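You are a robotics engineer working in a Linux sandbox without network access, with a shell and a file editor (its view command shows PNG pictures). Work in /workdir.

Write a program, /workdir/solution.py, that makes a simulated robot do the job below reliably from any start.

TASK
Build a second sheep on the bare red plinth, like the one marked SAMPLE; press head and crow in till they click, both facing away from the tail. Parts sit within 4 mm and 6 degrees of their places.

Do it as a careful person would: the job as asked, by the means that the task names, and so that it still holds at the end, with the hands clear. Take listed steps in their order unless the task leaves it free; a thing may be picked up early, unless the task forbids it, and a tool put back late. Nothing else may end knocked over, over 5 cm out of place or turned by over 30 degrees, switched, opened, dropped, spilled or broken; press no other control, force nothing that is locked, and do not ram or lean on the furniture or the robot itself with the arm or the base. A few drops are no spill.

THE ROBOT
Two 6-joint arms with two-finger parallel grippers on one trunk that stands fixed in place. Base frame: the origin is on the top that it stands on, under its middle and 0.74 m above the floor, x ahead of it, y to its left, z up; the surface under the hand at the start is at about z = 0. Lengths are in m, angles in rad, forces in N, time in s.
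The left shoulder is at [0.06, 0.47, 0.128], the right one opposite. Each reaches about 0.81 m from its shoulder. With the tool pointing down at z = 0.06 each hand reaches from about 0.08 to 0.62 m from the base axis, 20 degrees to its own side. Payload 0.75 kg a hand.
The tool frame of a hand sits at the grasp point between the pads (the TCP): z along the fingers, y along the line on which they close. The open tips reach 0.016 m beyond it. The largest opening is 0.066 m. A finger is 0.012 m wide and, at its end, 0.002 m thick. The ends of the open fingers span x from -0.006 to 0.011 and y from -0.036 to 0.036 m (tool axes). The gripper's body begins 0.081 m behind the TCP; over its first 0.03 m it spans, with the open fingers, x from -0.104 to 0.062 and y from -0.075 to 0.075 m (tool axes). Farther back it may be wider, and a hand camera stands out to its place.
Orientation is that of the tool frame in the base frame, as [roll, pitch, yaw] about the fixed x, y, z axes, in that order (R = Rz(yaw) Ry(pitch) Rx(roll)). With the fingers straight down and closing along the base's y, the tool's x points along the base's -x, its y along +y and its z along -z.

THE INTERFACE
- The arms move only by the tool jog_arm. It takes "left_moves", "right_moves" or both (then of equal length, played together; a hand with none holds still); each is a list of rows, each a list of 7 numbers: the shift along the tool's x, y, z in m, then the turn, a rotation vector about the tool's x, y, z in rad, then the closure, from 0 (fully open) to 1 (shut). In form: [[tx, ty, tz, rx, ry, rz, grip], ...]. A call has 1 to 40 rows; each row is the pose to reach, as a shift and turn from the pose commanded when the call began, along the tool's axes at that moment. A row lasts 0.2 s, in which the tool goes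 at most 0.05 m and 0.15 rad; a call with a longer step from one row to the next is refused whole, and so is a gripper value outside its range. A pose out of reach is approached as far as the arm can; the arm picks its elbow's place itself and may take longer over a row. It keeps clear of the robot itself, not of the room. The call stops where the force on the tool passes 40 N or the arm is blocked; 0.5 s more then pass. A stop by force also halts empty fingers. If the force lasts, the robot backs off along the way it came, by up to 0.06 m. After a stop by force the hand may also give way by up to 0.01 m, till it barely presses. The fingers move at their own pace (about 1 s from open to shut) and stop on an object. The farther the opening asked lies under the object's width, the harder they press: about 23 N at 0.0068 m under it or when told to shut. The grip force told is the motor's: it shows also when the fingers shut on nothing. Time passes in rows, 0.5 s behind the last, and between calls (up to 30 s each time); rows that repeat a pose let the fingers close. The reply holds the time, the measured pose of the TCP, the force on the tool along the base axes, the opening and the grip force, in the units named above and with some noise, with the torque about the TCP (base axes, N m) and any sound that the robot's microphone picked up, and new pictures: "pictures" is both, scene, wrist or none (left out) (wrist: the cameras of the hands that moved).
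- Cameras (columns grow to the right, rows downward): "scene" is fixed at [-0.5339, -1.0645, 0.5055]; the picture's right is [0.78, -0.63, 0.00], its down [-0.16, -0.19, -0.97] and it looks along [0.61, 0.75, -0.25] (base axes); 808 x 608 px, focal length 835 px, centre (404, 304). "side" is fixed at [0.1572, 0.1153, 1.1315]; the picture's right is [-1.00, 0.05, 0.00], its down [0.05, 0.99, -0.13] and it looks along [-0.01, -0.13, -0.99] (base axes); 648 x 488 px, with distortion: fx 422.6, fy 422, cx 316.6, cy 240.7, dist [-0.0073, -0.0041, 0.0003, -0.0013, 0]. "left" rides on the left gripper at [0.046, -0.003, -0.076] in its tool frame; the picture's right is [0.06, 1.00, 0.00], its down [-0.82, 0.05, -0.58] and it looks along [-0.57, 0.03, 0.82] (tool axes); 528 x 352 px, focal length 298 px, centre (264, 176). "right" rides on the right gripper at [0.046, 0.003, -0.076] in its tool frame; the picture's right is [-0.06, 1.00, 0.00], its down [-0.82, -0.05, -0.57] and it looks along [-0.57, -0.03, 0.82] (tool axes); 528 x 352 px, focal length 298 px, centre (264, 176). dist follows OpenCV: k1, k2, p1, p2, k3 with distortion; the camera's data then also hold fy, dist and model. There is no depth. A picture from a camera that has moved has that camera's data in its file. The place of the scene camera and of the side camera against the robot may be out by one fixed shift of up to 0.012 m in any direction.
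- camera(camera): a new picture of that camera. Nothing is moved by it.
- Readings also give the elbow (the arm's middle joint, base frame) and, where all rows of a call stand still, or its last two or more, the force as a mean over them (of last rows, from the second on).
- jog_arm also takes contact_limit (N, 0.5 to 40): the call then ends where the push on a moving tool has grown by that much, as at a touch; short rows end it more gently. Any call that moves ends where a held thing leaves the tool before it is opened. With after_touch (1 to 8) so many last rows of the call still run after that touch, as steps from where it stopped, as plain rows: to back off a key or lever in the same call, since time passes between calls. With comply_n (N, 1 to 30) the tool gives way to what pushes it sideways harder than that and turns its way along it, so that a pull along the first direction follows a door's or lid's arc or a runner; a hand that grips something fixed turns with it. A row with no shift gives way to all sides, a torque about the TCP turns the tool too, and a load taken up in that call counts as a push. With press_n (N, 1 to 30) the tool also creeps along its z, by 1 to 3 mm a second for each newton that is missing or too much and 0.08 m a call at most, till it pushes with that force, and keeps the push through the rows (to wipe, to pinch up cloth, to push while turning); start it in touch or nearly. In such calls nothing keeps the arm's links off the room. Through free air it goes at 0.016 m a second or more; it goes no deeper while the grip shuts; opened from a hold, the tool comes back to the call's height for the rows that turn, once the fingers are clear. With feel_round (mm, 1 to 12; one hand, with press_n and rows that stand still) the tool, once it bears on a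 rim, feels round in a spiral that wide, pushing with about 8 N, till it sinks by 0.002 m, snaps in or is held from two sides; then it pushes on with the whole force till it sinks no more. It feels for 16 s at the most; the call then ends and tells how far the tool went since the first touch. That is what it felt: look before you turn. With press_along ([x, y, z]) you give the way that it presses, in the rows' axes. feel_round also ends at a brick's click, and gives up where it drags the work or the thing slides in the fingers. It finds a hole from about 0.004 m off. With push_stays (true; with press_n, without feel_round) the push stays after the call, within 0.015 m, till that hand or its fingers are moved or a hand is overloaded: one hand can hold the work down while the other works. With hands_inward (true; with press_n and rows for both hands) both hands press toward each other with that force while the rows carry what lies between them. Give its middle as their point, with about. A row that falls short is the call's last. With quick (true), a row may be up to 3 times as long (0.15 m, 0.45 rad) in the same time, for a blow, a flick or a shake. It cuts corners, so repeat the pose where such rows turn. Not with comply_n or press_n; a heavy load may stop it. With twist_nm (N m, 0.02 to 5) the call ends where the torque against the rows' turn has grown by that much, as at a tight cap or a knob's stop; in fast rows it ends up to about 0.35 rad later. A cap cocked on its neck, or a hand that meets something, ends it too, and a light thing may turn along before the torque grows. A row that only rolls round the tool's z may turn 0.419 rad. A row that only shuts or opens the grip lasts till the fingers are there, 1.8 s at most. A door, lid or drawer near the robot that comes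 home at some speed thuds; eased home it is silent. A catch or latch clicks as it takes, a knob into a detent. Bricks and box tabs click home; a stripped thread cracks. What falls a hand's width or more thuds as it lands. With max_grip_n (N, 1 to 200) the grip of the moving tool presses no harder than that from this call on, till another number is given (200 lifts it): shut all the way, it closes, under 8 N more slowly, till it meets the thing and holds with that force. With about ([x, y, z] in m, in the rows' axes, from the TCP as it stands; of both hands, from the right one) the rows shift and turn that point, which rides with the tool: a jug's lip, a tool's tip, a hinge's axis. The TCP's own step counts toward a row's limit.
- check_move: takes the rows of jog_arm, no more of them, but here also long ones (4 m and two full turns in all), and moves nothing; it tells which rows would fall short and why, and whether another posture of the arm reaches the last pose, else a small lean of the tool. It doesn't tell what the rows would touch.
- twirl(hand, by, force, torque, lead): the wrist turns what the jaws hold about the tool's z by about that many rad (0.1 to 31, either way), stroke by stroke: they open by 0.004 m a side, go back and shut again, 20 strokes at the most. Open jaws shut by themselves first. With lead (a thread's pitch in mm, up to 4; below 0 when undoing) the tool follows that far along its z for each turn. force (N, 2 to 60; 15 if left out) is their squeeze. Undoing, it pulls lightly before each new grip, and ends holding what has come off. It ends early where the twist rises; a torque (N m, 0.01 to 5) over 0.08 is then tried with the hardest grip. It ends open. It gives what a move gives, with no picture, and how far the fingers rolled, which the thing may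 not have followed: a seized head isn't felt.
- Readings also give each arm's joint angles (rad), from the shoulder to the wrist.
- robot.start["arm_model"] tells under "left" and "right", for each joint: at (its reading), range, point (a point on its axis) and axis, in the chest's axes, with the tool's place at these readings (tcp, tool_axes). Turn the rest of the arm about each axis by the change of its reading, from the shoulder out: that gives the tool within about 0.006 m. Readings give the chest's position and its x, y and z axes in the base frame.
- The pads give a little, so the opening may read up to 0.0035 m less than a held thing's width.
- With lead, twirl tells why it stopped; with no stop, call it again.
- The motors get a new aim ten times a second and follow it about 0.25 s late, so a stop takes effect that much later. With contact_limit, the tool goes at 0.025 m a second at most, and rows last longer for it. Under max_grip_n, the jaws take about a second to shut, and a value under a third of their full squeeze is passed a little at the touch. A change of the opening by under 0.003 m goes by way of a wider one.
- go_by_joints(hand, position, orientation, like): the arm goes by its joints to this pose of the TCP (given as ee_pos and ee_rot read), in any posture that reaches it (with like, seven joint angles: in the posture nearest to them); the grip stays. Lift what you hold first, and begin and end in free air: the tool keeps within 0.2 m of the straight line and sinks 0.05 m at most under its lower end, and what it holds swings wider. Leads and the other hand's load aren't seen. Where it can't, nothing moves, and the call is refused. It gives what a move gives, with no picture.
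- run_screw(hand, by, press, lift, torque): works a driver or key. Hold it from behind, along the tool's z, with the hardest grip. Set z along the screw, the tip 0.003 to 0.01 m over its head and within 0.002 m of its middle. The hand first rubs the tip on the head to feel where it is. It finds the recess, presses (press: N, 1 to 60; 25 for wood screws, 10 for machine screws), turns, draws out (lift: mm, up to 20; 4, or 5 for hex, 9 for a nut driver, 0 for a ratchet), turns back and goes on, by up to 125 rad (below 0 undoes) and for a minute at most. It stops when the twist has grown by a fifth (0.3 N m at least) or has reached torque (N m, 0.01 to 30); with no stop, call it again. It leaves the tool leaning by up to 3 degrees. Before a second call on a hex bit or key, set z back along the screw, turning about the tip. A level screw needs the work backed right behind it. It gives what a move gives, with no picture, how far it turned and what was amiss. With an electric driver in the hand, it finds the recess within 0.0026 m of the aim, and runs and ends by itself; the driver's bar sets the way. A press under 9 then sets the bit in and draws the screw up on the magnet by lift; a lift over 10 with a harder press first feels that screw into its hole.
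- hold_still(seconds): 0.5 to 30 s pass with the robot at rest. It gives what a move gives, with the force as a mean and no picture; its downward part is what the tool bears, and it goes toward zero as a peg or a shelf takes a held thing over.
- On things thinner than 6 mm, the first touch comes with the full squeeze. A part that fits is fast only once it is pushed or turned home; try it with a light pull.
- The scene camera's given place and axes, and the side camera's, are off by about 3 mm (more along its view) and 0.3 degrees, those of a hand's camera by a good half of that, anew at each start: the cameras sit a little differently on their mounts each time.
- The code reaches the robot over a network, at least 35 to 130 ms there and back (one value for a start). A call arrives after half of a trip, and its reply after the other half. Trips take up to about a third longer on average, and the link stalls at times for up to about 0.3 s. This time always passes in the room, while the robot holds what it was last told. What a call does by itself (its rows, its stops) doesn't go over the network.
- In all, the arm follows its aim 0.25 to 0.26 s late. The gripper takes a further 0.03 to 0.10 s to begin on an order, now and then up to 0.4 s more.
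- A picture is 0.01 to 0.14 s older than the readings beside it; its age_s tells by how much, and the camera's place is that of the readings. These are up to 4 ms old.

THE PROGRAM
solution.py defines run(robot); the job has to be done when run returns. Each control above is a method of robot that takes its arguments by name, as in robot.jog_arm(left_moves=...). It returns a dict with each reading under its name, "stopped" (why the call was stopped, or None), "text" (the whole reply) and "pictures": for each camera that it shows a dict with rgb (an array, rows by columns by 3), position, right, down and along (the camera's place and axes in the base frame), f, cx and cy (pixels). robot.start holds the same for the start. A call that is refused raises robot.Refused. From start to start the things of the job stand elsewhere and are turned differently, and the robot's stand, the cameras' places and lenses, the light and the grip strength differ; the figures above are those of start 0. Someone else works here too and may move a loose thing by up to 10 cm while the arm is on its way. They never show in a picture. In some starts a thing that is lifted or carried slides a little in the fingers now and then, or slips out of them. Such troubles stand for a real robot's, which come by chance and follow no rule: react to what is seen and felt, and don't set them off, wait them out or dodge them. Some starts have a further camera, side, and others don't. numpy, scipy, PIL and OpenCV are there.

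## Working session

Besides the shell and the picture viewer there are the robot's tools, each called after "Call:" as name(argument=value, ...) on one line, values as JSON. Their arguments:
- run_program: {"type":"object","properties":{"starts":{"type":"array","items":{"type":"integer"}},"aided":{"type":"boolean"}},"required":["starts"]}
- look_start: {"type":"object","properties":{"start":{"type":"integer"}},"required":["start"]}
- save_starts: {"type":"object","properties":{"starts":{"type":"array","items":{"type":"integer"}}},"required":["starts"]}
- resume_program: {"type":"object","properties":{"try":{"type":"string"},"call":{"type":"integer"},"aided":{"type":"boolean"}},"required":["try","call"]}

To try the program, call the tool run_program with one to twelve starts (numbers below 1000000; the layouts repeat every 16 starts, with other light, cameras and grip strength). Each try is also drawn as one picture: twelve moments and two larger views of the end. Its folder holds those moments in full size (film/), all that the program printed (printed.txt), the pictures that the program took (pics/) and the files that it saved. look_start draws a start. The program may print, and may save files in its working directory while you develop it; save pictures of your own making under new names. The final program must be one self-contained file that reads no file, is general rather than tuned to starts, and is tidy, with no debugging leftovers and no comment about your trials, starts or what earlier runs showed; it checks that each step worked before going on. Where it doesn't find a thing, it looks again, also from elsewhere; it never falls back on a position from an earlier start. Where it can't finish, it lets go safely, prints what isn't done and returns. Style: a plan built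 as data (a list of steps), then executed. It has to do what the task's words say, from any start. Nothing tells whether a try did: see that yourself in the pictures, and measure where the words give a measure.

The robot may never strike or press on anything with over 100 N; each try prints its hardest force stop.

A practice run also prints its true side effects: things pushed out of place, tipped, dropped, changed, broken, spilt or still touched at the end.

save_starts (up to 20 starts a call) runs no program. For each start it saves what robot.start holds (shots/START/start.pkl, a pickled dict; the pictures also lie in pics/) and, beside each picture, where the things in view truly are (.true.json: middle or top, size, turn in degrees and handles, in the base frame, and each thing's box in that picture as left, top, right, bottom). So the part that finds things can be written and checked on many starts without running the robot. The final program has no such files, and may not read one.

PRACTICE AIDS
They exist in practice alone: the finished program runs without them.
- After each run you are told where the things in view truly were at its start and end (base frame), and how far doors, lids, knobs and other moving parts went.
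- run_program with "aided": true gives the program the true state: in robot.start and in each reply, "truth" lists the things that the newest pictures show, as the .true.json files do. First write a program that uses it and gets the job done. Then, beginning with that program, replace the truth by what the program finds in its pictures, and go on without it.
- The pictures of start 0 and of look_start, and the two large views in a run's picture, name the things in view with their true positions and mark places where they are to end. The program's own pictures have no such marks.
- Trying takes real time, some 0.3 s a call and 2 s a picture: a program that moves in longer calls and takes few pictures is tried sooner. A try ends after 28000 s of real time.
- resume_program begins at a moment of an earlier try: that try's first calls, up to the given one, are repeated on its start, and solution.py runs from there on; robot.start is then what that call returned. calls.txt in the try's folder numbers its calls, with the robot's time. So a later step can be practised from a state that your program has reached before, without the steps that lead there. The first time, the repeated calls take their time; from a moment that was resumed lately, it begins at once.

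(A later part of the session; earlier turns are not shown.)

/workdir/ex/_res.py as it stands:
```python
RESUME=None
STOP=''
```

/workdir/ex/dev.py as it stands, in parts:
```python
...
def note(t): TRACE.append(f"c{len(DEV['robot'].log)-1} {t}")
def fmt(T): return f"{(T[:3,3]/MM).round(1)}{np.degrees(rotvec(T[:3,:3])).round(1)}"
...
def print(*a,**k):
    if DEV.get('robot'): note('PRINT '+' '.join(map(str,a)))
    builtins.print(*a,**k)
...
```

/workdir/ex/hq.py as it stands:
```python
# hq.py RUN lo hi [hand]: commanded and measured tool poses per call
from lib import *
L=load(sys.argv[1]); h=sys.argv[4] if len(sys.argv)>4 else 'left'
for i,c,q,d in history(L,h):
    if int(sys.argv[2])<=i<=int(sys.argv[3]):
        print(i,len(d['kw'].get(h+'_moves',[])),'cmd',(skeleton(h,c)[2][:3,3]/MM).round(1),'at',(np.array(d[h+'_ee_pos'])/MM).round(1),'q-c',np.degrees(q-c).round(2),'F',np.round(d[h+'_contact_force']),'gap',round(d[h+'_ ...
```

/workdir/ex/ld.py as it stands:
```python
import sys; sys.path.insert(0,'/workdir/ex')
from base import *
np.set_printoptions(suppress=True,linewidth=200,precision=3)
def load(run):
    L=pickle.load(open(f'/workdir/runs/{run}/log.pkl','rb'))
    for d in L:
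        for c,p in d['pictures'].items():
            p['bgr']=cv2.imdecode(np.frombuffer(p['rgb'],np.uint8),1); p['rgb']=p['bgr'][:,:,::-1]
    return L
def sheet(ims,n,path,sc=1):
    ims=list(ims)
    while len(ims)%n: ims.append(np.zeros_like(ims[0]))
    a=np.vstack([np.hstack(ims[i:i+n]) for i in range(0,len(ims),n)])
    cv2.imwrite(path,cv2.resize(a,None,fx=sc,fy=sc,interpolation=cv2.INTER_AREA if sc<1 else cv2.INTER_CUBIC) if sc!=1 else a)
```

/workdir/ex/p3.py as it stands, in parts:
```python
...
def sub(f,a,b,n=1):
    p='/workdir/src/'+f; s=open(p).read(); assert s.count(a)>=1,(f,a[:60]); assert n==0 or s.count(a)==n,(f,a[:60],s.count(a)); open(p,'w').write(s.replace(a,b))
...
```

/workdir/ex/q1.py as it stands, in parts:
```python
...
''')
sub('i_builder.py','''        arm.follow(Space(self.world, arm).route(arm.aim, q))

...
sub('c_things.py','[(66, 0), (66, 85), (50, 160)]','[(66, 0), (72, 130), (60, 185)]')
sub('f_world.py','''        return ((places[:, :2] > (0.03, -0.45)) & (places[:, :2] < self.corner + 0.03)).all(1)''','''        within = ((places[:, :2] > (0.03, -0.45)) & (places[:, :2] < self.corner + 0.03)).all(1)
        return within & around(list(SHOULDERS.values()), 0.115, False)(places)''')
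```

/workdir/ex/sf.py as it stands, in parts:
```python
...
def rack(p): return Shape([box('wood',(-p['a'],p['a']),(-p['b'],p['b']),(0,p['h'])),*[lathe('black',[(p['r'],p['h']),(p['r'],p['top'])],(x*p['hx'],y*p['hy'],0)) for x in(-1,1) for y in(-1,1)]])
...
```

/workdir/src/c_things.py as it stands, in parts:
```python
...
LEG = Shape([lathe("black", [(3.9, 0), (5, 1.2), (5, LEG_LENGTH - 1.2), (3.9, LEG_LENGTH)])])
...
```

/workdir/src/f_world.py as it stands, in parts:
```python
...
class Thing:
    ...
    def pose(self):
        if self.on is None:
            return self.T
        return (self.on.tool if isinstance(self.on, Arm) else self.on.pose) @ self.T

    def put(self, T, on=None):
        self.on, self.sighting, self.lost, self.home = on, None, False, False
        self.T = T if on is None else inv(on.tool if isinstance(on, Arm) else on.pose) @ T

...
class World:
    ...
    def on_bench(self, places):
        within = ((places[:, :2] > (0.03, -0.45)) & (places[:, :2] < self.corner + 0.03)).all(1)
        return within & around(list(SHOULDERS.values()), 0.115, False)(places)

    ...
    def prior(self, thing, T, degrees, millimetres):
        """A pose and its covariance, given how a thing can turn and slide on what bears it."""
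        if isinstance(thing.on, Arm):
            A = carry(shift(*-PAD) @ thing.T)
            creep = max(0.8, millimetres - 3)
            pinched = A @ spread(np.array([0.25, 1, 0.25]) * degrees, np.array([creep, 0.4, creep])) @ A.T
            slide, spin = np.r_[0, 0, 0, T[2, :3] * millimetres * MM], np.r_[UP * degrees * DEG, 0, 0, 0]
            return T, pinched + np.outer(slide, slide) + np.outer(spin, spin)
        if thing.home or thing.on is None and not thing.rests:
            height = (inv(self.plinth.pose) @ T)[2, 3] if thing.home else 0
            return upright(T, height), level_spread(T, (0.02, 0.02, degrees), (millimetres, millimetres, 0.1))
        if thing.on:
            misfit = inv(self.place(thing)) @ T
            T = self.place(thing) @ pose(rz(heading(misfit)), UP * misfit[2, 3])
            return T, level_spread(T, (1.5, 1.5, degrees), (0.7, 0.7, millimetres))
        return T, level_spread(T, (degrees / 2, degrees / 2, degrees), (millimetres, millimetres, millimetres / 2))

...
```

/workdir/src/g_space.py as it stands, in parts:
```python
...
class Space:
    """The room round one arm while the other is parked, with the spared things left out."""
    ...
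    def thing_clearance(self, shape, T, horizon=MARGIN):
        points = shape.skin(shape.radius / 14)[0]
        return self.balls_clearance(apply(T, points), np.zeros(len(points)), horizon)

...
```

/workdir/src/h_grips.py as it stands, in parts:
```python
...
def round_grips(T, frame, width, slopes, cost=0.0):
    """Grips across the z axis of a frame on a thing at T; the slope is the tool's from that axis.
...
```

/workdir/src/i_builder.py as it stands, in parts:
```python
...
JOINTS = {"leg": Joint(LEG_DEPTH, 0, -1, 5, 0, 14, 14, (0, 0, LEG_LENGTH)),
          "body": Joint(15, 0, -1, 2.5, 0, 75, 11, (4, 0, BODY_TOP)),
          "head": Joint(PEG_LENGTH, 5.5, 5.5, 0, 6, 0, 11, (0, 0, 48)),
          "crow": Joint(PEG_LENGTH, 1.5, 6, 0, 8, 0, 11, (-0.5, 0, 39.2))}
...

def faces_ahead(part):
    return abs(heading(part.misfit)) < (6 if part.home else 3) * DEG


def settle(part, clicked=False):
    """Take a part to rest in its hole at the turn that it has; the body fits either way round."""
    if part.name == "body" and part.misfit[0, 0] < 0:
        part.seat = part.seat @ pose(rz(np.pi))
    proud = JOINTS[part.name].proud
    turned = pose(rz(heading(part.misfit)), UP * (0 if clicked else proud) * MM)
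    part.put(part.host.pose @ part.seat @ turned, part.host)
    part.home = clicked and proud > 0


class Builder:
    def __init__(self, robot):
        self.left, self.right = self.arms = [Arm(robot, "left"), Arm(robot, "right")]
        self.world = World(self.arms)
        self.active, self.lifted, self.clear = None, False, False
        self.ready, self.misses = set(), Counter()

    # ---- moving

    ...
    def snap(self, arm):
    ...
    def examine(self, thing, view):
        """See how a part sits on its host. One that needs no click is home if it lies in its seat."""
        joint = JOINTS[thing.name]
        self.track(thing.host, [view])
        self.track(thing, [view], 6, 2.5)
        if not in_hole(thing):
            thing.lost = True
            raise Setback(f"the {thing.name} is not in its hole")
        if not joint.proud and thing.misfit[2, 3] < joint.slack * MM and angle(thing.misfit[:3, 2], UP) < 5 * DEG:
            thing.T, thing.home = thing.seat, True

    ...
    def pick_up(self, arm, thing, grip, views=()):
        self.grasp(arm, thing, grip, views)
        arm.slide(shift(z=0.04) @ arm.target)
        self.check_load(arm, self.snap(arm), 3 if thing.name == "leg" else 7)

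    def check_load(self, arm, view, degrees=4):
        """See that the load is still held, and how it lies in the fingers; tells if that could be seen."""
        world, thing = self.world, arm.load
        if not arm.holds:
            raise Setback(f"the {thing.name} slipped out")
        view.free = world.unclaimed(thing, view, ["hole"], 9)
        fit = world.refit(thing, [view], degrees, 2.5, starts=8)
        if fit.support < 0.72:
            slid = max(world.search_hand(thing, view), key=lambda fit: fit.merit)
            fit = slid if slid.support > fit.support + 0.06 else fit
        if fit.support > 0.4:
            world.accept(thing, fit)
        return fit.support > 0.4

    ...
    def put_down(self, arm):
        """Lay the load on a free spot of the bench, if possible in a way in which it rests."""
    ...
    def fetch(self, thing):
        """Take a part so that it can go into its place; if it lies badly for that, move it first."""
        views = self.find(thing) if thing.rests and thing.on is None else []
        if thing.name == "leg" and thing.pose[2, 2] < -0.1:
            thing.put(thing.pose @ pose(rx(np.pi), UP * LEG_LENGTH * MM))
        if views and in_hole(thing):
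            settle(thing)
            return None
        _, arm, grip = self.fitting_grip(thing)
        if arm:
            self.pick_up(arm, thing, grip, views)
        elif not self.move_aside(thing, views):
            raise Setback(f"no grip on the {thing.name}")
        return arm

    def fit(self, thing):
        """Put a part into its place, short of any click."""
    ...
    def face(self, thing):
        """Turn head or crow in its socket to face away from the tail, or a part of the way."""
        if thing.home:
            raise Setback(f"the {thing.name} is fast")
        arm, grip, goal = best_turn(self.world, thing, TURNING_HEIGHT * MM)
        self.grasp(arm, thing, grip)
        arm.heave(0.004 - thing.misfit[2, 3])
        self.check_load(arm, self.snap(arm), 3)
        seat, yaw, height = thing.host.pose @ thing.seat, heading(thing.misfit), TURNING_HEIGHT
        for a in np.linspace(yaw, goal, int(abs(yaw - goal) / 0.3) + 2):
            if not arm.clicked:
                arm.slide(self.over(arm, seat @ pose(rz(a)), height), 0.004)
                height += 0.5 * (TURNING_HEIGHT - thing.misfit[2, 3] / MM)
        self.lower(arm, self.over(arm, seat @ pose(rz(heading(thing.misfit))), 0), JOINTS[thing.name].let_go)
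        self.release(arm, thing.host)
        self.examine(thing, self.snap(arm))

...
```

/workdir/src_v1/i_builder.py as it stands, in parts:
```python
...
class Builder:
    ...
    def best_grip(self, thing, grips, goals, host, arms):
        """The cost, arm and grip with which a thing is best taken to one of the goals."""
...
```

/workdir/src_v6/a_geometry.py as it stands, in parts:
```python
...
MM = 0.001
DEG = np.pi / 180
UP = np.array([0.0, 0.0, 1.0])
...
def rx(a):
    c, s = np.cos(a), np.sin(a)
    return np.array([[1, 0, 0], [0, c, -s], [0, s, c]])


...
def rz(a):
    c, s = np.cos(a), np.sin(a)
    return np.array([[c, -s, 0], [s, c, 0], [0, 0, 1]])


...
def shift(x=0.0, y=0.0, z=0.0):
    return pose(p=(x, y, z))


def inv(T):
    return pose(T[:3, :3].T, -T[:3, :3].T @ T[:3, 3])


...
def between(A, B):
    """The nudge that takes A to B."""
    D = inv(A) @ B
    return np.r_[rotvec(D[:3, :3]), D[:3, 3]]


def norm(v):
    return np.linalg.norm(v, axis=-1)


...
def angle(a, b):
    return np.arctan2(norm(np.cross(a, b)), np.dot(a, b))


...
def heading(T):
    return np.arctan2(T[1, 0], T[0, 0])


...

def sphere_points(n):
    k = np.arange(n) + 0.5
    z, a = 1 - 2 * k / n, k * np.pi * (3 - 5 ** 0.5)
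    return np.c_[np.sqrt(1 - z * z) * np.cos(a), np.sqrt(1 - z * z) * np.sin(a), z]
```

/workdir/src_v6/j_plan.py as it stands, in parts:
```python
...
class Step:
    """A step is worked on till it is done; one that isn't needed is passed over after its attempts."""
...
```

```bash
cd /workdir; cp -r src src_v7; grep -h VERDICT runs/021_*/trace.txt | cut -c1-150; sed -n '/lay the head ready/,/put leg 1/p' runs/021_start66/trace.txt | cut -c1-140; sed -n '/put the crow in place/,$p' runs/021_start66/trace.txt | cut -c1-140
```

```text
c420 VERDICT l[-31 -13 60] l[-31 12 60] l[ 31 -13 60] l[31 12 60] b[ 6 -1 115]y-180t0 h[-45 0 162]y1t0 c[ 30 0 162]y0t0
c401 VERDICT l[31 12 60] l[ 31 -13 60] l[-31 13 60] l[-31 -12 60] b[ 5 -1 115]y0t0 h[-45 1 162]y0t0 c[ 30 -1 162]y0t0
c562 VERDICT l[-32 -12 60] l[-31 13 60] l[ 31 -12 60] l[31 13 60] b[ 5 1 115]y1t0 h[-45 0 162]y0t1 c[ 30 1 162]y-1t0
c379 VERDICT l[-31 -13 60] l[-31 12 60] l[ 31 -12 60] l[31 13 60] b[ 5 0 115]y0t0 h[-45 -1 162]y1t0 c[ 30 1 162]y1t0
c464 VERDICT l[-30 13 60] l[32 12 60] l[-31 -12 60] l[ 31 -13 60] b[ 6 0 115]y-180t0 h[-44 0 162]y-2t0 c[ 31 -1 162]y0t0
c431 VERDICT l[-31 12 60] l[31 12 60] l[-31 -12 60] l[ 31 -12 60] b[ 6 0 115]y1t0 h[-45 0 162]y0t0 c[ 30 0 162]y0t0
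c414 VERDICT l[31 13 60] l[ 31 -12 60] l[-31 13 60] l[-31 -13 60] b[ 5 0 115]y179t0 h[-45 0 162]y0t0 c[ 30 1 162]y0t0
c341 VERDICT l[32 12 60] l[ 31 -13 60] l[-30 13 60] l[-31 -12 60] b[ 6 -1 115]y-179t0 h[-44 -1 162]y0t0 c[ 30 -1 162]y-2t0
c359 VERDICT l[ 31 -13 60] l[-30 -13 60] l[31 12 60] l[-30 12 60] b[ 5 0 115]y-180t0 h[-45 0 162]y1t0 c[ 30 0 162]y0t0
c399 VERDICT l[ 30 -12 60] l[-32 -12 60] l[30 13 60] l[-31 12 60] b[ 5 0 115]y0t0 h[-45 1 162]y-1t1 c[ 30 0 162]y-2t0
c357 VERDICT l[-31 -12 60] l[-31 13 60] l[ 31 -13 60] l[31 12 60] b[ 5 -1 115]y0t0 h[-44 0 162]y0t1 c[ 30 0 162]y1t0
c350 VERDICT l[31 13 60] l[ 31 -12 60] l[-31 13 60] l[-31 -13 60] b[ 5 0 115]y-179t0 h[-45 1 163]y-1t1 c[ 30 0 162]y0t0
c22 --- 2 lay the head ready (call 22)
c26 search head s=0.89/177 m=0.87 at [208.  59.  13.] tilt 67
c26 grip head 4.4s left cost 3.63 w22/31 at [-1. -3.  9.] slope 75 tilt 8
c26 grip head 5.7s left cost 1.63 w22/36 at [-1. -1. 10.] slope 70 tilt 11
c30 head s=0.89/301 m=0.85 [ 0.4 -0.1  0.1] [-0.4  0.2 -1.1]
c35 head s=0.93/173 m=0.91 [-3.5  0.4  1.9] [-0.5 -0.8  2.1]
c38 PRINT lay the head ready: the fingers shut to 30 mm on the head
c38 --- 3 recover (call 38)
c41 --- 4 lay the head ready (call 41)
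c45 search head s=0.85/163 m=0.84 at [204.  57.  13.] tilt 67
c45 grip head 2.5s left cost 2.31 w22/36 at [-1. -1.  9.] slope 60 tilt 13
c45 --- 5 lay the crow ready (call 45)
c49 search crow s=0.84/199 m=0.88 at [448. -62.   9.] tilt 88
c49 grip crow 3.2s NONE
c49 grip crow 10.2s right cost 2.64 w16/25 at [-1. -3.  2.] slope 90 tilt 12
c53 crow s=0.83/318 m=0.86 [ 0.3 -0.1 -0.1] [-0.6  1.2  1.4]
c58 crow s=0.67/78 m=0.79 [-0.1 -0.   0.6] [-0.4 -0.   0.1]
c60 grasped crow gap 14.8
c62 crow* s=0.88/77 m=0.78 [ 0.2 -1.5 -0.9] [-0.1 -0.7 -0.3]
c64 crow* s=0.77/67 m=0.81 [-0.2 -0.   0.1] [-0.1 -0.2 -0.1]
c73 lower goal -6 got -2.8 F[ 1.  1. 10.]
c77 --- 6 lay the crow ready (call 77)
c81 search crow s=0.76/192 m=0.80 at [119. 116.   9.] tilt 88
c81 grip crow 3.1s right cost 1.30 w16/30 at [ 0. -1.  3.] slope 70 tilt 18
c81 --- 7 put leg 1 in place (call 81)
c332 --- 14 put the crow in place (call 332)
c336 search crow s=0.75/185 m=0.77 at [120. 117.   9.] tilt 87
c336 grip crow 3.0s left cost 1.12 w16/30 at [ 0. -1.  4.] slope 75 tilt 12
c339 crow s=0.79/332 m=0.80 [-0.2 -0.1  0.2] [ 0.1  0.4 -0.3]
c345 crow s=0.79/202 m=0.77 [-0.4  1.  -0.4] [-0.4  0.1  0.4]
c347 grasped crow gap 14.8
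c349 crow* s=0.79/189 m=0.78 [-0.8  3.2 -0.1] [-0.  -0.6  0.5]
c351 plinth s=0.87/54 m=0.71 [-0.   0.  -0.1] [-0.1 -1.9  0.1]
c351 crow* s=0.81/165 m=0.78 [0.  0.1 0. ] [0.  0.1 0. ]
c353 body s=0.80/85 m=0.76 [ 0.1  0.  -0.2] [ 0.2 -0.2  0.8]
c353 crow* s=0.77/168 m=0.73 [-0.  -0.1 -0.1] [-0. -0.  0.]
c363 lower goal 8 got 6.0 F[ 2. -1.  4.]
c363 lower goal 6 got 6.0 F[ 2. -1.  4.]
c368 body s=0.84/193 m=0.00 [-0.  -0.  -0.5] [ 0.6 -0.  -0.2]
c368 crow s=0.89/141 m=0.87 [  0.1  -0.4 -20.9] [-0.1  0.   0.1]
c368 sits crow [-0.1  0.   1.6][  0.1  -0.4 -21.1] home=False
c368 --- 15 turn the crow away from the tail (call 368)
c371 body s=0.92/83 m=0.00 [-0.  0. -0.] [-0.9 -1.  -1.2]
c376 crow s=0.79/97 m=0.75 [-0.4  0.7 -0. ] [ 0.1  0.1 -0.4]
c380 grasped crow gap 16.3
c383 crow* s=0.53/34 m=0.51 [-0.  -0.1  0. ] [-0.1 -0.1  0.3]
c383 crow* s=0.71/43 m=0.75 [0.7 5.1 0.1] [-5.3  0.  -4.8]
c383 crow* s=0.29/19 m=0.30 [  5.6 -14.9   3.7] [ 9.   2.9 -8.4]
c383 crow* s=0.13/10 m=0.24 [-12.3 -52.4  26.1] [25.9  0.8 23.6]
c383 crow* s=0.63/36 m=0.63 [1.8 6.  0.3] [-7.   0.6 -6.8]
c383 crow* s=0.35/19 m=0.43 [-31.6  14.1 -19.9] [-13.4 -12.8   2.8]
c383 crow* s=0.17/11 m=0.11 [-0.2  8.  -3.4] [-5.2  2.4 11.8]
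c383 crow* s=0.14/15 m=0.34 [-11.5 -41.3  -8.9] [26.6 -7.3 12. ]
c388 lower goal 6 got 7.6 F[ 15. -16.   9.]
c393 body s=0.76/95 m=0.00 [ 0.   0.  -0.5] [-1.   0.   0.4]
c393 crow s=0.28/42 m=0.29 [ 2.5 -1.1 -3.2] [-0.9 -1.3  4. ]
c393 PRINT turn the crow away from the tail: the crow is not where it was
c393 --- 16 recover (call 393)
c394 --- 17 put the crow in place (call 394)
c398 search block s=0.64/58 m=0.67 at [ 302. -118.   12.] tilt 0
c398 search crow s=0.83/164 m=0.83 at [401.  89. 170.] tilt 8
c398 --- 18 turn the crow away from the tail (call 398)
c401 body s=0.92/213 m=0.00 [-0.   0.  -0.3] [ 0.2  0.1 -0.2]
c407 crow s=0.39/46 m=0.42 [3.  0.2 0.1] [ 0.1 -1.4  0.7]
c407 PRINT turn the crow away from the tail: the crow is not where it was
c407 --- 19 recover (call 407)
c408 --- 20 put the crow in place (call 408)
c412 search block -
c412 search crow s=0.83/158 m=0.84 at [401.  89. 169.] tilt 8
c412 --- 21 turn the crow away from the tail (call 412)
c415 body s=0.82/77 m=0.00 [-0. -0. -0.] [-1.  -0.1  0. ]
c420 crow s=0.20/29 m=0.21 [ 2.3 -1.4  0.2] [-1.1 -1.3  2.6]
c420 PRINT turn the crow away from the tail: the crow is not where it was
c420 --- 22 recover (call 420)
c421 --- 23 put the crow in place (call 421)
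c425 search block s=0.65/58 m=0.67 at [ 301. -118.   12.] tilt 0
c425 search crow s=0.86/173 m=0.86 at [401.  89. 170.] tilt 9
c425 --- 24 turn the crow away from the tail (call 425)
c428 body s=0.88/208 m=0.00 [-0.1  0.  -0.3] [-0.6 -0.   0.1]
c432 crow s=0.45/71 m=0.38 [ 2.7 -4.6  0.1] [-1.7 -1.7 -0.3]
c436 grasped crow gap 16.7
c439 crow* s=0.80/76 m=0.79 [0.3 0.8 0.7] [-0.9  0.3  4.1]
c442 lower goal 6 got 6.1 F[2. 0. 4.]
c447 body s=0.92/216 m=0.00 [-0.   0.  -0.3] [0.1 0.2 0. ]
c447 crow s=0.78/78 m=0.75 [0.1 0.2 0.5] [-0.  -0.1 -0.8]
c447 sits crow [-0.  -0.1  0.7][0.1 0.2 0.9] home=False
c447 --- 25 press the crow home (call 447)
c449 body s=0.87/192 m=0.00 [-0.1  0.1  0. ] [ 0.1 -0.7  0.1]
c449 crow s=0.78/98 m=0.80 [ 0.1  0.2 -0.2] [-0.   0.2  0.5]
c449 sits crow [-0.1  0.   1.2][0.2 0.4 0.7] home=False
c458 heard: snap
c460 --- 26 clear the hands (call 460)
c462 PRINT The second sheep is built.
c462 --- 27 end (call 462)
c464 VERDICT l[-30 13 60] l[32 12 60] l[-31 -12 60] l[ 31 -13 60] b[ 6 0 115]y-180t0 h[-44 0 162]y-2t0 c[ 31 -1 162]y0t0
```

View /workdir/runs/021_start66/film.png

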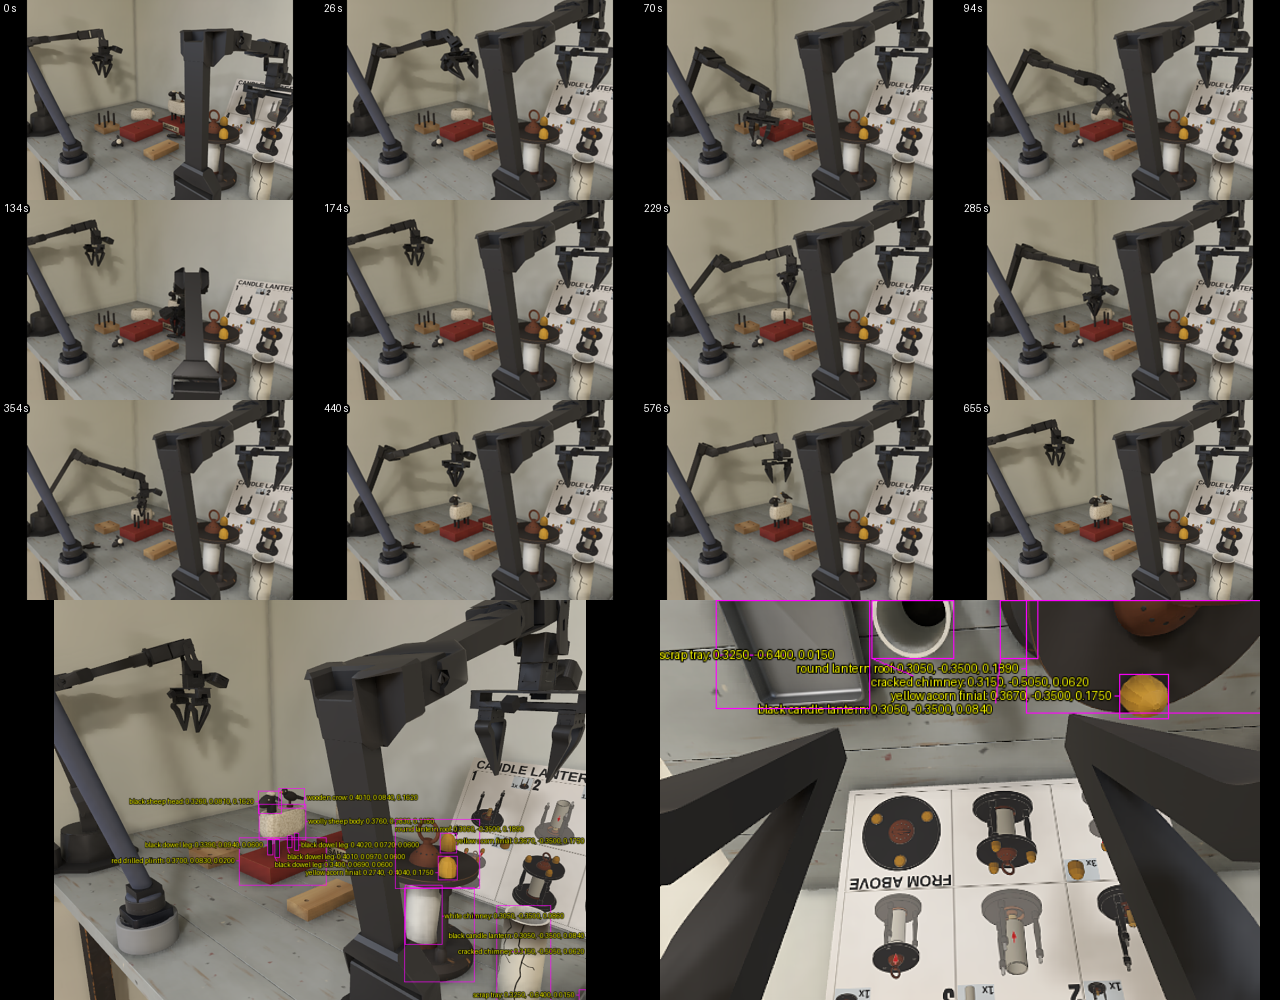

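```bash
cd /workdir/ex; python hq.py 021_start66 371 392 | cut -c1-170; cat rp.py; OMP_NUM_THREADS=1 python rp.py 021_start66 370 432 2>&1 | tail -3
```

```text
372 1 cmd [397.4  85.5 238. ] at [396.5  84.6 231.2] q-c [-0.06  0.03  1.35 -0.2  -0.67 -0.38] F [-7.  9. -5.] gap 33.8  
373 6 cmd [397.7  88.7 218.8] at [396.2  84.5 193.8] q-c [-0.51  2.58  0.37  0.16  0.13 -0.38] F [ 14. -17.   6.] gap 33.8  
374 8 cmd [396.3  86.9 210.8] at [397.6  84.8 185.5] q-c [ 0.06  2.43  0.72 -0.3  -0.39 -0.53] F [ 15. -15.   6.] gap 33.8  
375 8 cmd [395.5  86.3 210.9] at [396.5  83.2 186.7] q-c [-0.2   2.58  0.21  0.11 -0.1  -0.65] F [ 10. -11.   3.] gap 33.8  
377 8 cmd [394.   85.4 210.3] at [395.5  82.8 185.8] q-c [-0.15  2.81 -0.12  0.19  0.24 -0.18] F [ 15. -15.   5.] gap 33.8  
378 8 cmd [394.5  86.  210.3] at [395.7  83.8 186.1] q-c [-0.17  2.59  0.2   0.26  0.05 -0.31] F [ 13. -14.   4.] gap 33.8  
379 1 cmd [395.3  84.3 203. ] at [394.8  82.9 184.6] q-c [-0.16  1.6   0.79  0.05 -0.31 -0.12] F [ 0.  0. -2.] gap 33.8  
380 1 cmd [395.3  84.3 203. ] at [394.4  82.9 185.9] q-c [-0.2   1.57  0.6   0.05 -0.08 -0.16] F [-5.  7.  0.] gap 16.3  
381 1 cmd [395.5  84.7 218.5] at [395.   82.2 188.7] q-c [-0.27  2.66  1.13  0.11 -0.31 -0.36] F [ 1. -1. -6.] gap 16.3  
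382 1 cmd [395.1  85.  221.1] at [394.8  82.1 195.6] q-c [-0.25  2.17  1.17  0.01 -0.57 -0.34] F [ 14. -16.   6.] gap 16.3  
384 3 cmd [396.5  87.  203.6] at [394.9  87.2 196. ] q-c [-0.23 -0.37  2.16  0.36 -1.2  -0.21] F [-13.  14.  -8.] gap 16.3  
385 4 cmd [394.4  89.5 223.4] at [395.3  86.  197.9] q-c [-0.26  2.62  0.44  0.17 -0.11  0.2 ] F [ 2. -3. -3.] gap 16.3  
386 3 cmd [394.5  89.7 223.2] at [395.6  86.2 198.4] q-c [-0.21  2.67  0.21  0.06  0.    0.13] F [ 10. -10.   3.] gap 16.3  
387 1 cmd [394.5  89.6 221.2] at [395.3  86.4 198.3] q-c [-0.21  2.4   0.32  0.06 -0.06 -0.33] F [ 16. -16.   8.] gap 16.3  
388 1 cmd [394.6  89.5 219.2] at [395.5  86.1 198.1] q-c [-0.19  2.34  0.07  0.01 -0.01 -0.38] F [ 15. -16.   9.] gap 16.3  
389 1 cmd [394.7  87.  215.1] at [395.5  86.  197.9] q-c [-0.04  1.54  0.69  0.09 -0.23 -0.09] F [-3.  5. -4.] gap 16.3  
390 1 cmd [394.7  87.  215.1] at [394.9  85.3 198.1] q-c [-0.14  1.59  0.57  0.08 -0.17 -0.2 ] F [-2.  3. -4.] gap 34.6  
391 9 cmd [392.5 100.7 203.8] at [390.7  98.8 197.3] q-c [-0.37  0.42  0.64  0.21 -0.18  0.01] F [-12.  11.  -6.] gap 34.6  
392 1 cmd [392.5 100.7 203.8] at [391.6  97.7 190.3] q-c [-0.34  0.87  1.3   0.14 -0.75 -0.1 ] F [ 2. -2.  1.] gap 66.1  
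# rp.py RUN first_call last_call [max pictures]: replays a run with the present code and draws the fits between the calls
from lib import *
import io,contextlib,os
if os.path.exists('/workdir/v/a.png'): os.remove('/workdir/v/a.png')
exec(open('/workdir/ex/dev.py').read())
run_,lo,hi=sys.argv[1],int(sys.argv[2]),int(sys.argv[3]); R=DEV['robot']=Replayer(load(run_)); ims=[]; last={}
def sheet_of(v):
    if id(v) not in last:
        last[id(v)]=len(ims); im=(255*np.clip(v.rgb*.6,0,1)**.7).astype(np.uint8)[:,:,::-1].copy(); ims.append(im); KEEP.append(v)
        cv2.putText(im,f'c{R.i}',(3,345),0,.5,(255,255,0),1)
    return ims[last[id(v)]]
def show(W,thing,f):
    if not lo<=R.i<=hi: return
    for s in f.sightings:
        v=s.view
        if s is not f.sightings[-1] and (id(v) not in last or (id(v),thing.name) in last): continue
        im=sheet_of(v); last[id(v),thing.name]=1; e=contour(W.whole(thing),s.T,v,[(o,inv(v.T)@P) for o,P in W.others(thing,v)])
        if len(e.points):
            o,w=find_edges(v,e,2)
            for u,a,b in zip(e.pixels,o,w): cv2.circle(im,tuple(np.rint(u*8).astype(int)),6,(0,255,0) if b>.3 and abs(a)<1.3 else (0,0,255),-1,cv2.LINE_AA,3)
KEEP=[]; _a=World.accept; _tr=Builder.track
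def acc(W,t,f): show(W,t,f); _a(W,t,f)
World.accept=acc
def tr(B,t,views,*a,**k):
    try: return _tr(B,t,views,*a,**k)
    except Setback: show(B.world,t,B.world.refit(t,views,*(a or (3,4)))); raise
Builder.track=tr
def _sn(v,B,arm):
    if R.i>hi: raise SystemExit
    if lo<=R.i: sheet_of(v)
wrap_(Builder,'snap',_sn)
C=pickle.load(open(f'/workdir/runs/{run_}/checks.pkl','rb')); base=C[0][0]
k=max(i for i in C if C[i][0]-base<=lo)
B=thaw(C[k][2],R); R.i=C[k][0]-base; R.arms=B.arms; R.last=B.left.reply
try:
    with contextlib.redirect_stdout(io.StringIO()):
        if C[k][1]=='recover': B.recover()
        execute(B,plan_for(B))
except SystemExit: pass
except Exception as e: traceback.print_exc(limit=-3)
DEV['robot']=None
print('\n'.join(t for t in TRACE if lo<=int(t.split()[0][1:])<=hi))
n=int(sys.argv[4]) if len(sys.argv)>4 else 9
if ims: sheet(ims[-n:],min(3,len(ims[-n:])),'/workdir/v/a.png')
c425 search crow s=0.86/173 m=0.86 at [401.  89. 170.] tilt 9
c428 body s=0.88/208 m=0.00 [-0.1  0.  -0.3] [-0.6 -0.   0.1]
c432 crow s=0.45/71 m=0.38 [ 2.7 -4.6  0.1] [-1.7 -1.7 -0.3]
```

View /workdir/v/a.png

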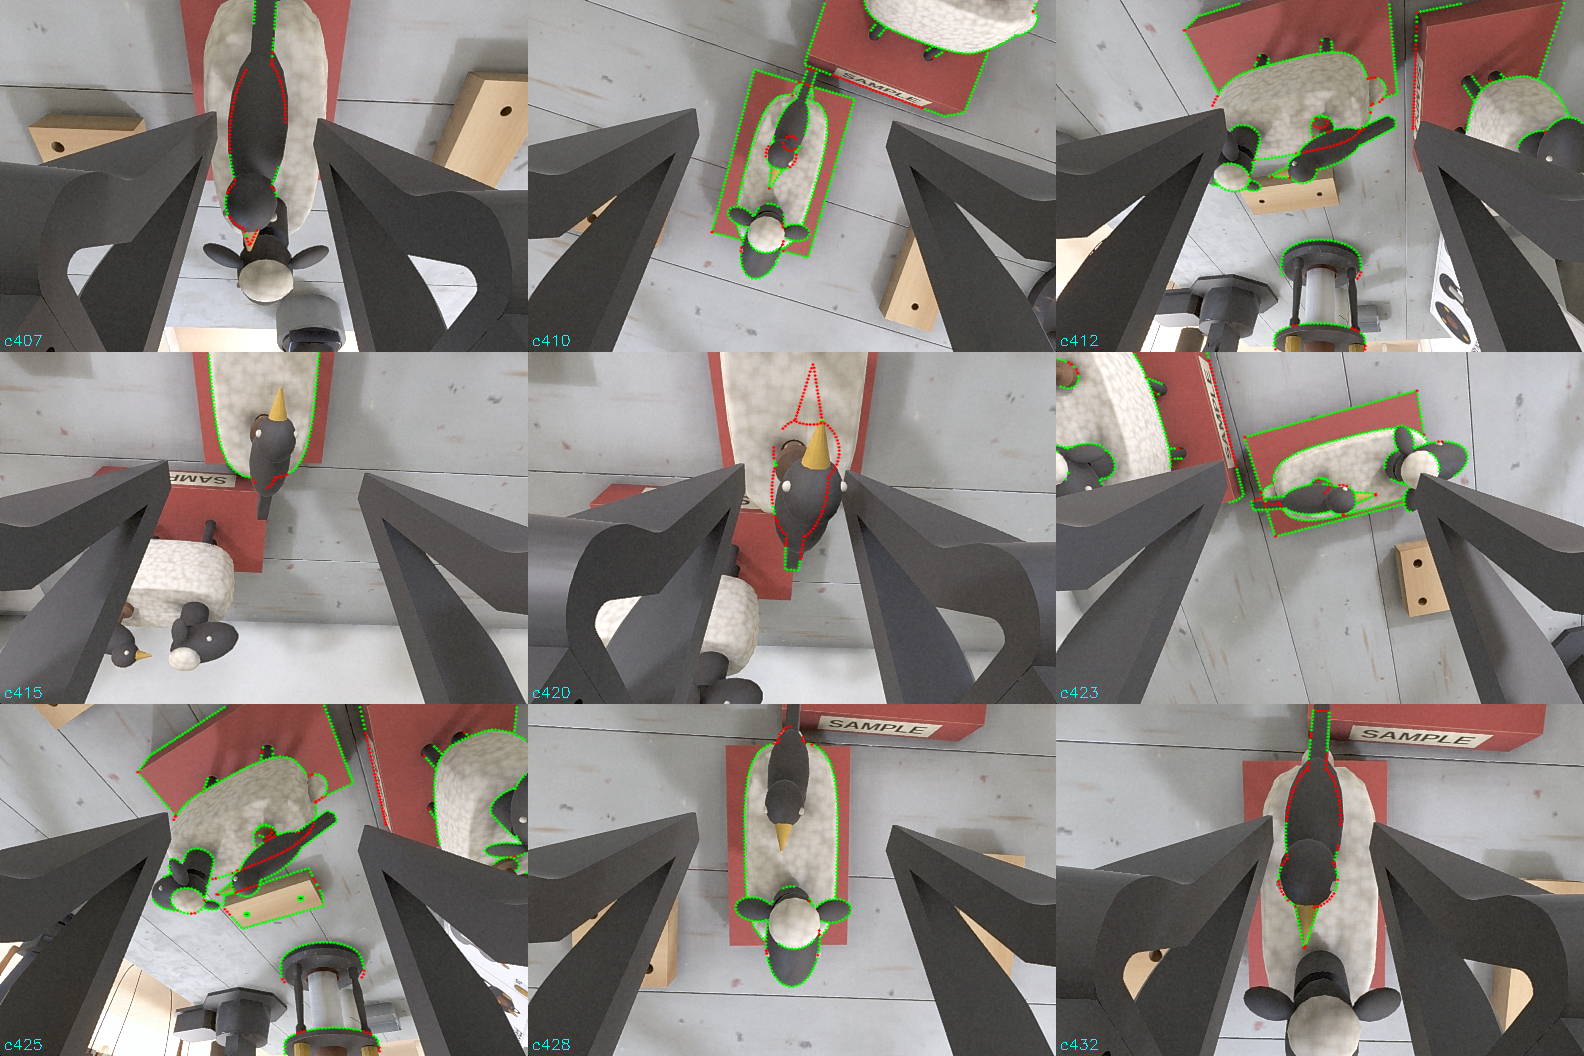

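```bash
cd /workdir/ex; OMP_NUM_THREADS=1 python rp.py 021_start66 370 394 2>&1 | tail -14; cp ../v/a.png ../v/b.png; python - <<'E'
from lib import *
L=load('021_start66')
for i in (371,376,380,382,383,388,393):
    for t in L[i].get('truth') or []:
        if 'crow' in t['name']: print(i,t['centre'],t['yaw'],t['tilt'])
E
```

```text
c371 body s=0.92/83 m=0.00 [-0.  0. -0.] [-0.9 -1.  -1.2]
c376 crow s=0.79/97 m=0.75 [-0.4  0.7 -0. ] [ 0.1  0.1 -0.4]
c380 grasped crow gap 16.3
c383 crow* s=0.53/34 m=0.51 [-0.  -0.1  0. ] [-0.1 -0.1  0.3]
c383 crow* s=0.71/43 m=0.75 [0.7 5.1 0.1] [-5.3  0.  -4.8]
c383 crow* s=0.29/19 m=0.30 [  5.6 -14.9   3.7] [ 9.   2.9 -8.4]
c383 crow* s=0.13/10 m=0.24 [-12.3 -52.4  26.1] [25.9  0.8 23.6]
c383 crow* s=0.63/36 m=0.63 [1.8 6.  0.3] [-7.   0.6 -6.8]
c383 crow* s=0.35/19 m=0.43 [-31.6  14.1 -19.9] [-13.4 -12.8   2.8]
c383 crow* s=0.17/11 m=0.11 [-0.2  8.  -3.4] [-5.2  2.4 11.8]
c383 crow* s=0.14/15 m=0.34 [-11.5 -41.3  -8.9] [26.6 -7.3 12. ]
c388 lower goal 6 got 7.6 F[ 15. -16.   9.]
c393 body s=0.76/95 m=0.00 [ 0.   0.  -0.5] [-1.   0.   0.4]
c393 crow s=0.28/42 m=0.29 [ 2.5 -1.1 -3.2] [-0.9 -1.3  4. ]
371 [0.4, 0.082, 0.164] -18.0 0
376 [0.4, 0.082, 0.164] -18.0 0
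380 [0.399, 0.081, 0.164] -18.0 0
382 [0.4, 0.08, 0.174] -18.0 1
383 [0.4, 0.08, 0.174] -18.0 2
388 [0.398, 0.085, 0.175] 3.0 5
393 [0.404, 0.086, 0.17] 0.0 9
```

```bash
cd /workdir; for s in 64 38; do echo == $s; sed -n '/put the crow in place/,/turn the crow\|press the crow/p' runs/021_start$s/trace.txt | cut -c1-140 | head -42; done; echo == 71;  sed -n '/put the body in place/,/put the head/p' runs/021_start71/trace.txt | cut -c1-140 | head -50
```

```text
== 64
c283 --- 11 put the crow in place (call 283)
c287 search crow s=0.82/210 m=0.83 at [147.  69.  10.] tilt 88
c287 grip crow 6.2s right cost 2.06 w16/25 at [ 0. -3.  4.] slope 75 tilt 17
c291 crow s=0.81/322 m=0.81 [0.1 0.1 0.1] [ 0.3 -0.2 -1.1]
c297 crow s=0.35/79 m=0.21 [ 1.3  6.3 -2.2] [-4.   2.8 -0.3]
c297 PRINT put the crow in place: the crow is not where it was
c297 --- 12 recover (call 297)
c299 --- 13 put the crow in place (call 299)
c303 search crow s=0.81/195 m=0.85 at [149.  69.   8.] tilt 88
c303 grip crow 5.3s left cost 1.96 w16/30 at [ 0. -1.  3.] slope 70 tilt 18
c307 crow s=0.79/312 m=0.80 [0.2 0.  0.2] [ 0.4 -0.1 -0.2]
c311 crow s=0.70/184 m=0.65 [ 0.2 -0.1 -0.2] [ 0.2 -0.6  0.4]
c318 grasped crow gap 14.7
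c320 crow* s=0.78/169 m=0.78 [-0.2 -1.4  0.4] [ 0.4 -0.   0.2]
c322 plinth s=0.84/84 m=0.71 [-0.   0.1  0. ] [ 0.4 -0.2  0. ]
c322 crow* s=0.84/181 m=0.84 [-1.6  0.  -1.4] [-0.3 -0.2  0.3]
c324 body s=0.90/127 m=0.77 [-0.1 -0.1 -0.1] [-0.4 -0.6  0.3]
c324 crow* s=0.82/159 m=0.81 [ 0.1  0.1 -0. ] [-0.  0. -0.]
c333 lower goal 8 got 7.2 F[ 1. -2.  4.]
c334 lower goal 6 got 6.5 F[-0. -1.  7.]
c339 body s=0.90/150 m=0.00 [ 0.  -0.   0.8] [-0.6  0.3  0.1]
c339 crow s=0.83/104 m=0.85 [ 0.2 -0.5 -1.2] [-0.1  0.5 -0.3]
c339 sits crow [0.4 0.3 1.2][ -0.1  -0.6 -61.3] home=False
c339 --- 14 turn the crow away from the tail (call 339)
== 38
c330 --- 12 put the crow in place (call 330)
c334 search crow s=0.80/194 m=0.81 at [195.  92.   9.] tilt 88
c334 grip crow 5.9s left cost 2.10 w16/30 at [ 0. -1.  4.] slope 75 tilt 13
c337 crow s=0.78/321 m=0.76 [0.6 0.2 0.1] [0.5 0.5 0.2]
c342 crow s=0.71/182 m=0.66 [-0.4  0.8  0.8] [-0.8 -0.  -0.1]
c344 grasped crow gap 14.9
c346 crow* s=0.81/186 m=0.80 [-0.   0.4  0.3] [ 0.  -0.2 -0.1]
c347 PRINT put the crow in place: the left arm was stopped: stopped in row 8 (left hand): the held thing left the tool; the commanded pose i
c347 --- 13 recover (call 347)
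c349 --- 14 put the crow in place (call 349)
c353 search crow s=0.56/122 m=0.46 at [207.  74.  10.] tilt 83
c353 grip crow 2.5s left cost 1.21 w16/30 at [-0.  1.  2.] slope 75 tilt 8
c356 crow s=0.70/245 m=0.61 [3.  0.8 4.2] [0.3 0.4 1.7]
c362 crow s=0.79/178 m=0.79 [1.6 0.2 1.9] [ 0.1  0.5 -0.4]
c364 grasped crow gap 14.9
c366 crow* s=0.86/167 m=0.84 [ 0.9 -2.8  3. ] [0.2 0.1 0.4]
c368 plinth s=0.88/64 m=0.65 [ 0.1 -0.  -1. ] [1.  1.2 0.3]
c368 crow* s=0.80/154 m=0.78 [-0.2  0.   0.2] [0. 0. 0.]
c370 body s=0.90/94 m=0.77 [-0.1  0.1  0.1] [0.2 0.9 1.5]
c370 crow* s=0.79/153 m=0.77 [-0.1 -0.  -0. ] [-0.  -0.1 -0.1]
c382 lower goal 8 got 8.4 F[ 2. -0.  5.]
c383 lower goal 6 got 6.2 F[1. 2. 5.]
c388 body s=0.89/208 m=0.40 [-0.  0.  0.] [-0.5 -0.2 -0.9]
c388 crow s=0.74/121 m=0.67 [-0.2 -0.2 10.7] [ 0.1 -0.4 -0.1]
c388 sits crow [ 0.1 -0.4  1.4][-0.2 -0.2 10.6] home=False
c388 --- 15 turn the crow away from the tail (call 388)
== 71
c219 --- 9 put the body in place (call 219)
c219 grip body 0.2s left cost 0.72 w57/66 at [ 0.  0. 35.] slope 0 tilt 0
c222 body s=0.94/169 m=0.88 [-0.1 -0.1 -0.2] [-0.7  0.9 -0.2]
c228 body s=0.72/134 m=0.92 [0.  0.1 0.1] [0.6 0.6 0.2]
c231 grasped body gap 55.0
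c232 PRINT put the body in place: the left arm was stopped: stopped in row 6 (left hand): the held thing left the tool; the commanded pose i
c232 --- 10 recover (call 232)
c234 --- 11 put the body in place (call 234)
c238 search body s=0.95/334 m=0.91 at [236. 141.  31.] tilt 0
c238 grip body 0.1s left cost 0.69 w57/66 at [ 0.  0. 35.] slope 0 tilt 0
c241 body s=0.94/491 m=0.94 [-0.1  0.3  0.1] [-0.6  0.6 -0.8]
c246 body s=0.91/161 m=0.91 [-0.4 -0.6 -0.2] [ 1.  -0.7  0.6]
c249 grasped body gap 55.2
c251 body* s=0.75/126 m=0.91 [-0.4 -0.   0.4] [ 0.1 -1.2 -0. ]
c253 plinth s=0.85/53 m=0.10 [ 0. -0.  0.] [-0.   0.5  0. ]
c253 body* s=0.81/126 m=0.91 [-0.   0.1 -0. ] [-0.  0.  0.]
c264 lower goal 9 got 8.7 F[ 13. -16.   2.]
c271 lower goal -1 got 1.0 F[ 4. -6. 16.]
c277 plinth s=0.95/155 m=0.00 [ 0. -0.  0.] [ 0. -0. -0.]
c277 body s=0.92/176 m=0.84 [ 0.3 -0.6 -0.1] [ 0.3 -0.5  1.3]
c277 sits body [0. 0. 0.][0. 0. 0.] home=True
c277 --- 12 put the head in place (call 277)
```

```bash
cd /workdir/ex; cat > q2.py <<'E'
from p3 import *
between('i_builder.py','def faces_ahead(part):','class Builder:','''def faces_ahead(part):
    return abs(heading(part.misfit)) < (6 if part.home else 3) * DEG and not cocked(part.pose)


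def lodge(part):
    """Take a part to be in its hole as it stands; the body fits either way round."""
    part.put(part.pose, part.host)
    if part.name == "body" and part.misfit[0, 0] < 0:
        part.seat = part.seat @ pose(rz(np.pi))


def settle(part, clicked=False):
    """Take a part to have sunk into its hole as far as it goes, at the turn that it has."""
    lodge(part)
    proud = JOINTS[part.name].proud
    part.T = part.seat @ pose(rz(heading(part.misfit)), UP * (0 if clicked else proud) * MM)
    part.home = clicked and proud > 0


''')
sub('i_builder.py','''            settle(thing)
            return None''','''            lodge(thing)
            return None''')
sub('a_geometry.py','''def sphere_points''','''def cocked(T):
    return angle(T[:3, 2], UP) > 4.5 * DEG


def sphere_points''')
sub('f_world.py','''        if thing.on:
            misfit = inv(self.place''','''        if thing.on and not cocked(T):
            misfit = inv(self.place''')
sub('i_builder.py','''thing.misfit[2, 3] < joint.slack * MM and angle(thing.misfit[:3, 2], UP) < 5 * DEG:''','''thing.misfit[2, 3] < joint.slack * MM and not cocked(thing.pose):''')
sub('i_builder.py','''    def check_load(self, arm, view, degrees=4):''','''    def check_load(self, arm, view, degrees=4, carried=True):''')
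sub('i_builder.py','''        if fit.support < 0.72:
            slid''','''        if carried and fit.support < 0.72:
            slid''')
sub('i_builder.py','''self.check_load(arm, self.snap(arm), 3)
        seat, yaw''','''self.check_load(arm, self.snap(arm), 3, carried=False)
        seat, yaw''')
E
python q2.py; cat > lay.py <<'E'
# test: gently lay the first leg on the bench (no drop), blur its place, then let the plan go on
_plan=plan_for
def plan_for(B):
    steps=_plan(B); done=[]; W=B.world; rng=np.random.default_rng(int(abs(B.left.q[0])*1e4))
    def lay():
        leg=W.legs[0]; S=[]
        for k in range(400):
            T=pose(rz(rng.uniform(-np.pi,np.pi))@rx(np.pi/2),(*(W.rack.T[:2,3]+rng.uniform(-.16,.16,2)),7*MM))
            if W.on_bench(T[None,:3,3])[0] and Space(W,B.left,[leg],floor=-1).thing_clearance(LEG,T)>0.012: S.append((T,norm(T[:2,3]-W.rack.T[:2,3])*3))
        G=list(round_grips(leg.pose,shift(z=66*MM),10,[70,75,80]))
        c,arm,g=best_grip(W,leg,G,S[:60])
        B.pick_up(arm,leg,g); fs=free_spots
        globals()['free_spots']=lambda W,t,o=None: [] if o else S[:60]
        try: B.put_down(arm)
        finally: globals()['free_spots']=fs
        note('LAID '+fmt(leg.pose)); leg.put(shift(*(W.rack.T[:2,3]),0.0)); leg.lost=True; done.append(1)
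    return [s for s in steps[:2]]+[Step('lay a leg',lay,lambda:bool(done),2,False)]+steps[4:]
E
cd ..; echo "RESUME=None
STOP='leg 2'" > ex/_res.py; python build.py ex/dev.py ex/_res.py ex/lay.py
```

```text
2180 lines
```

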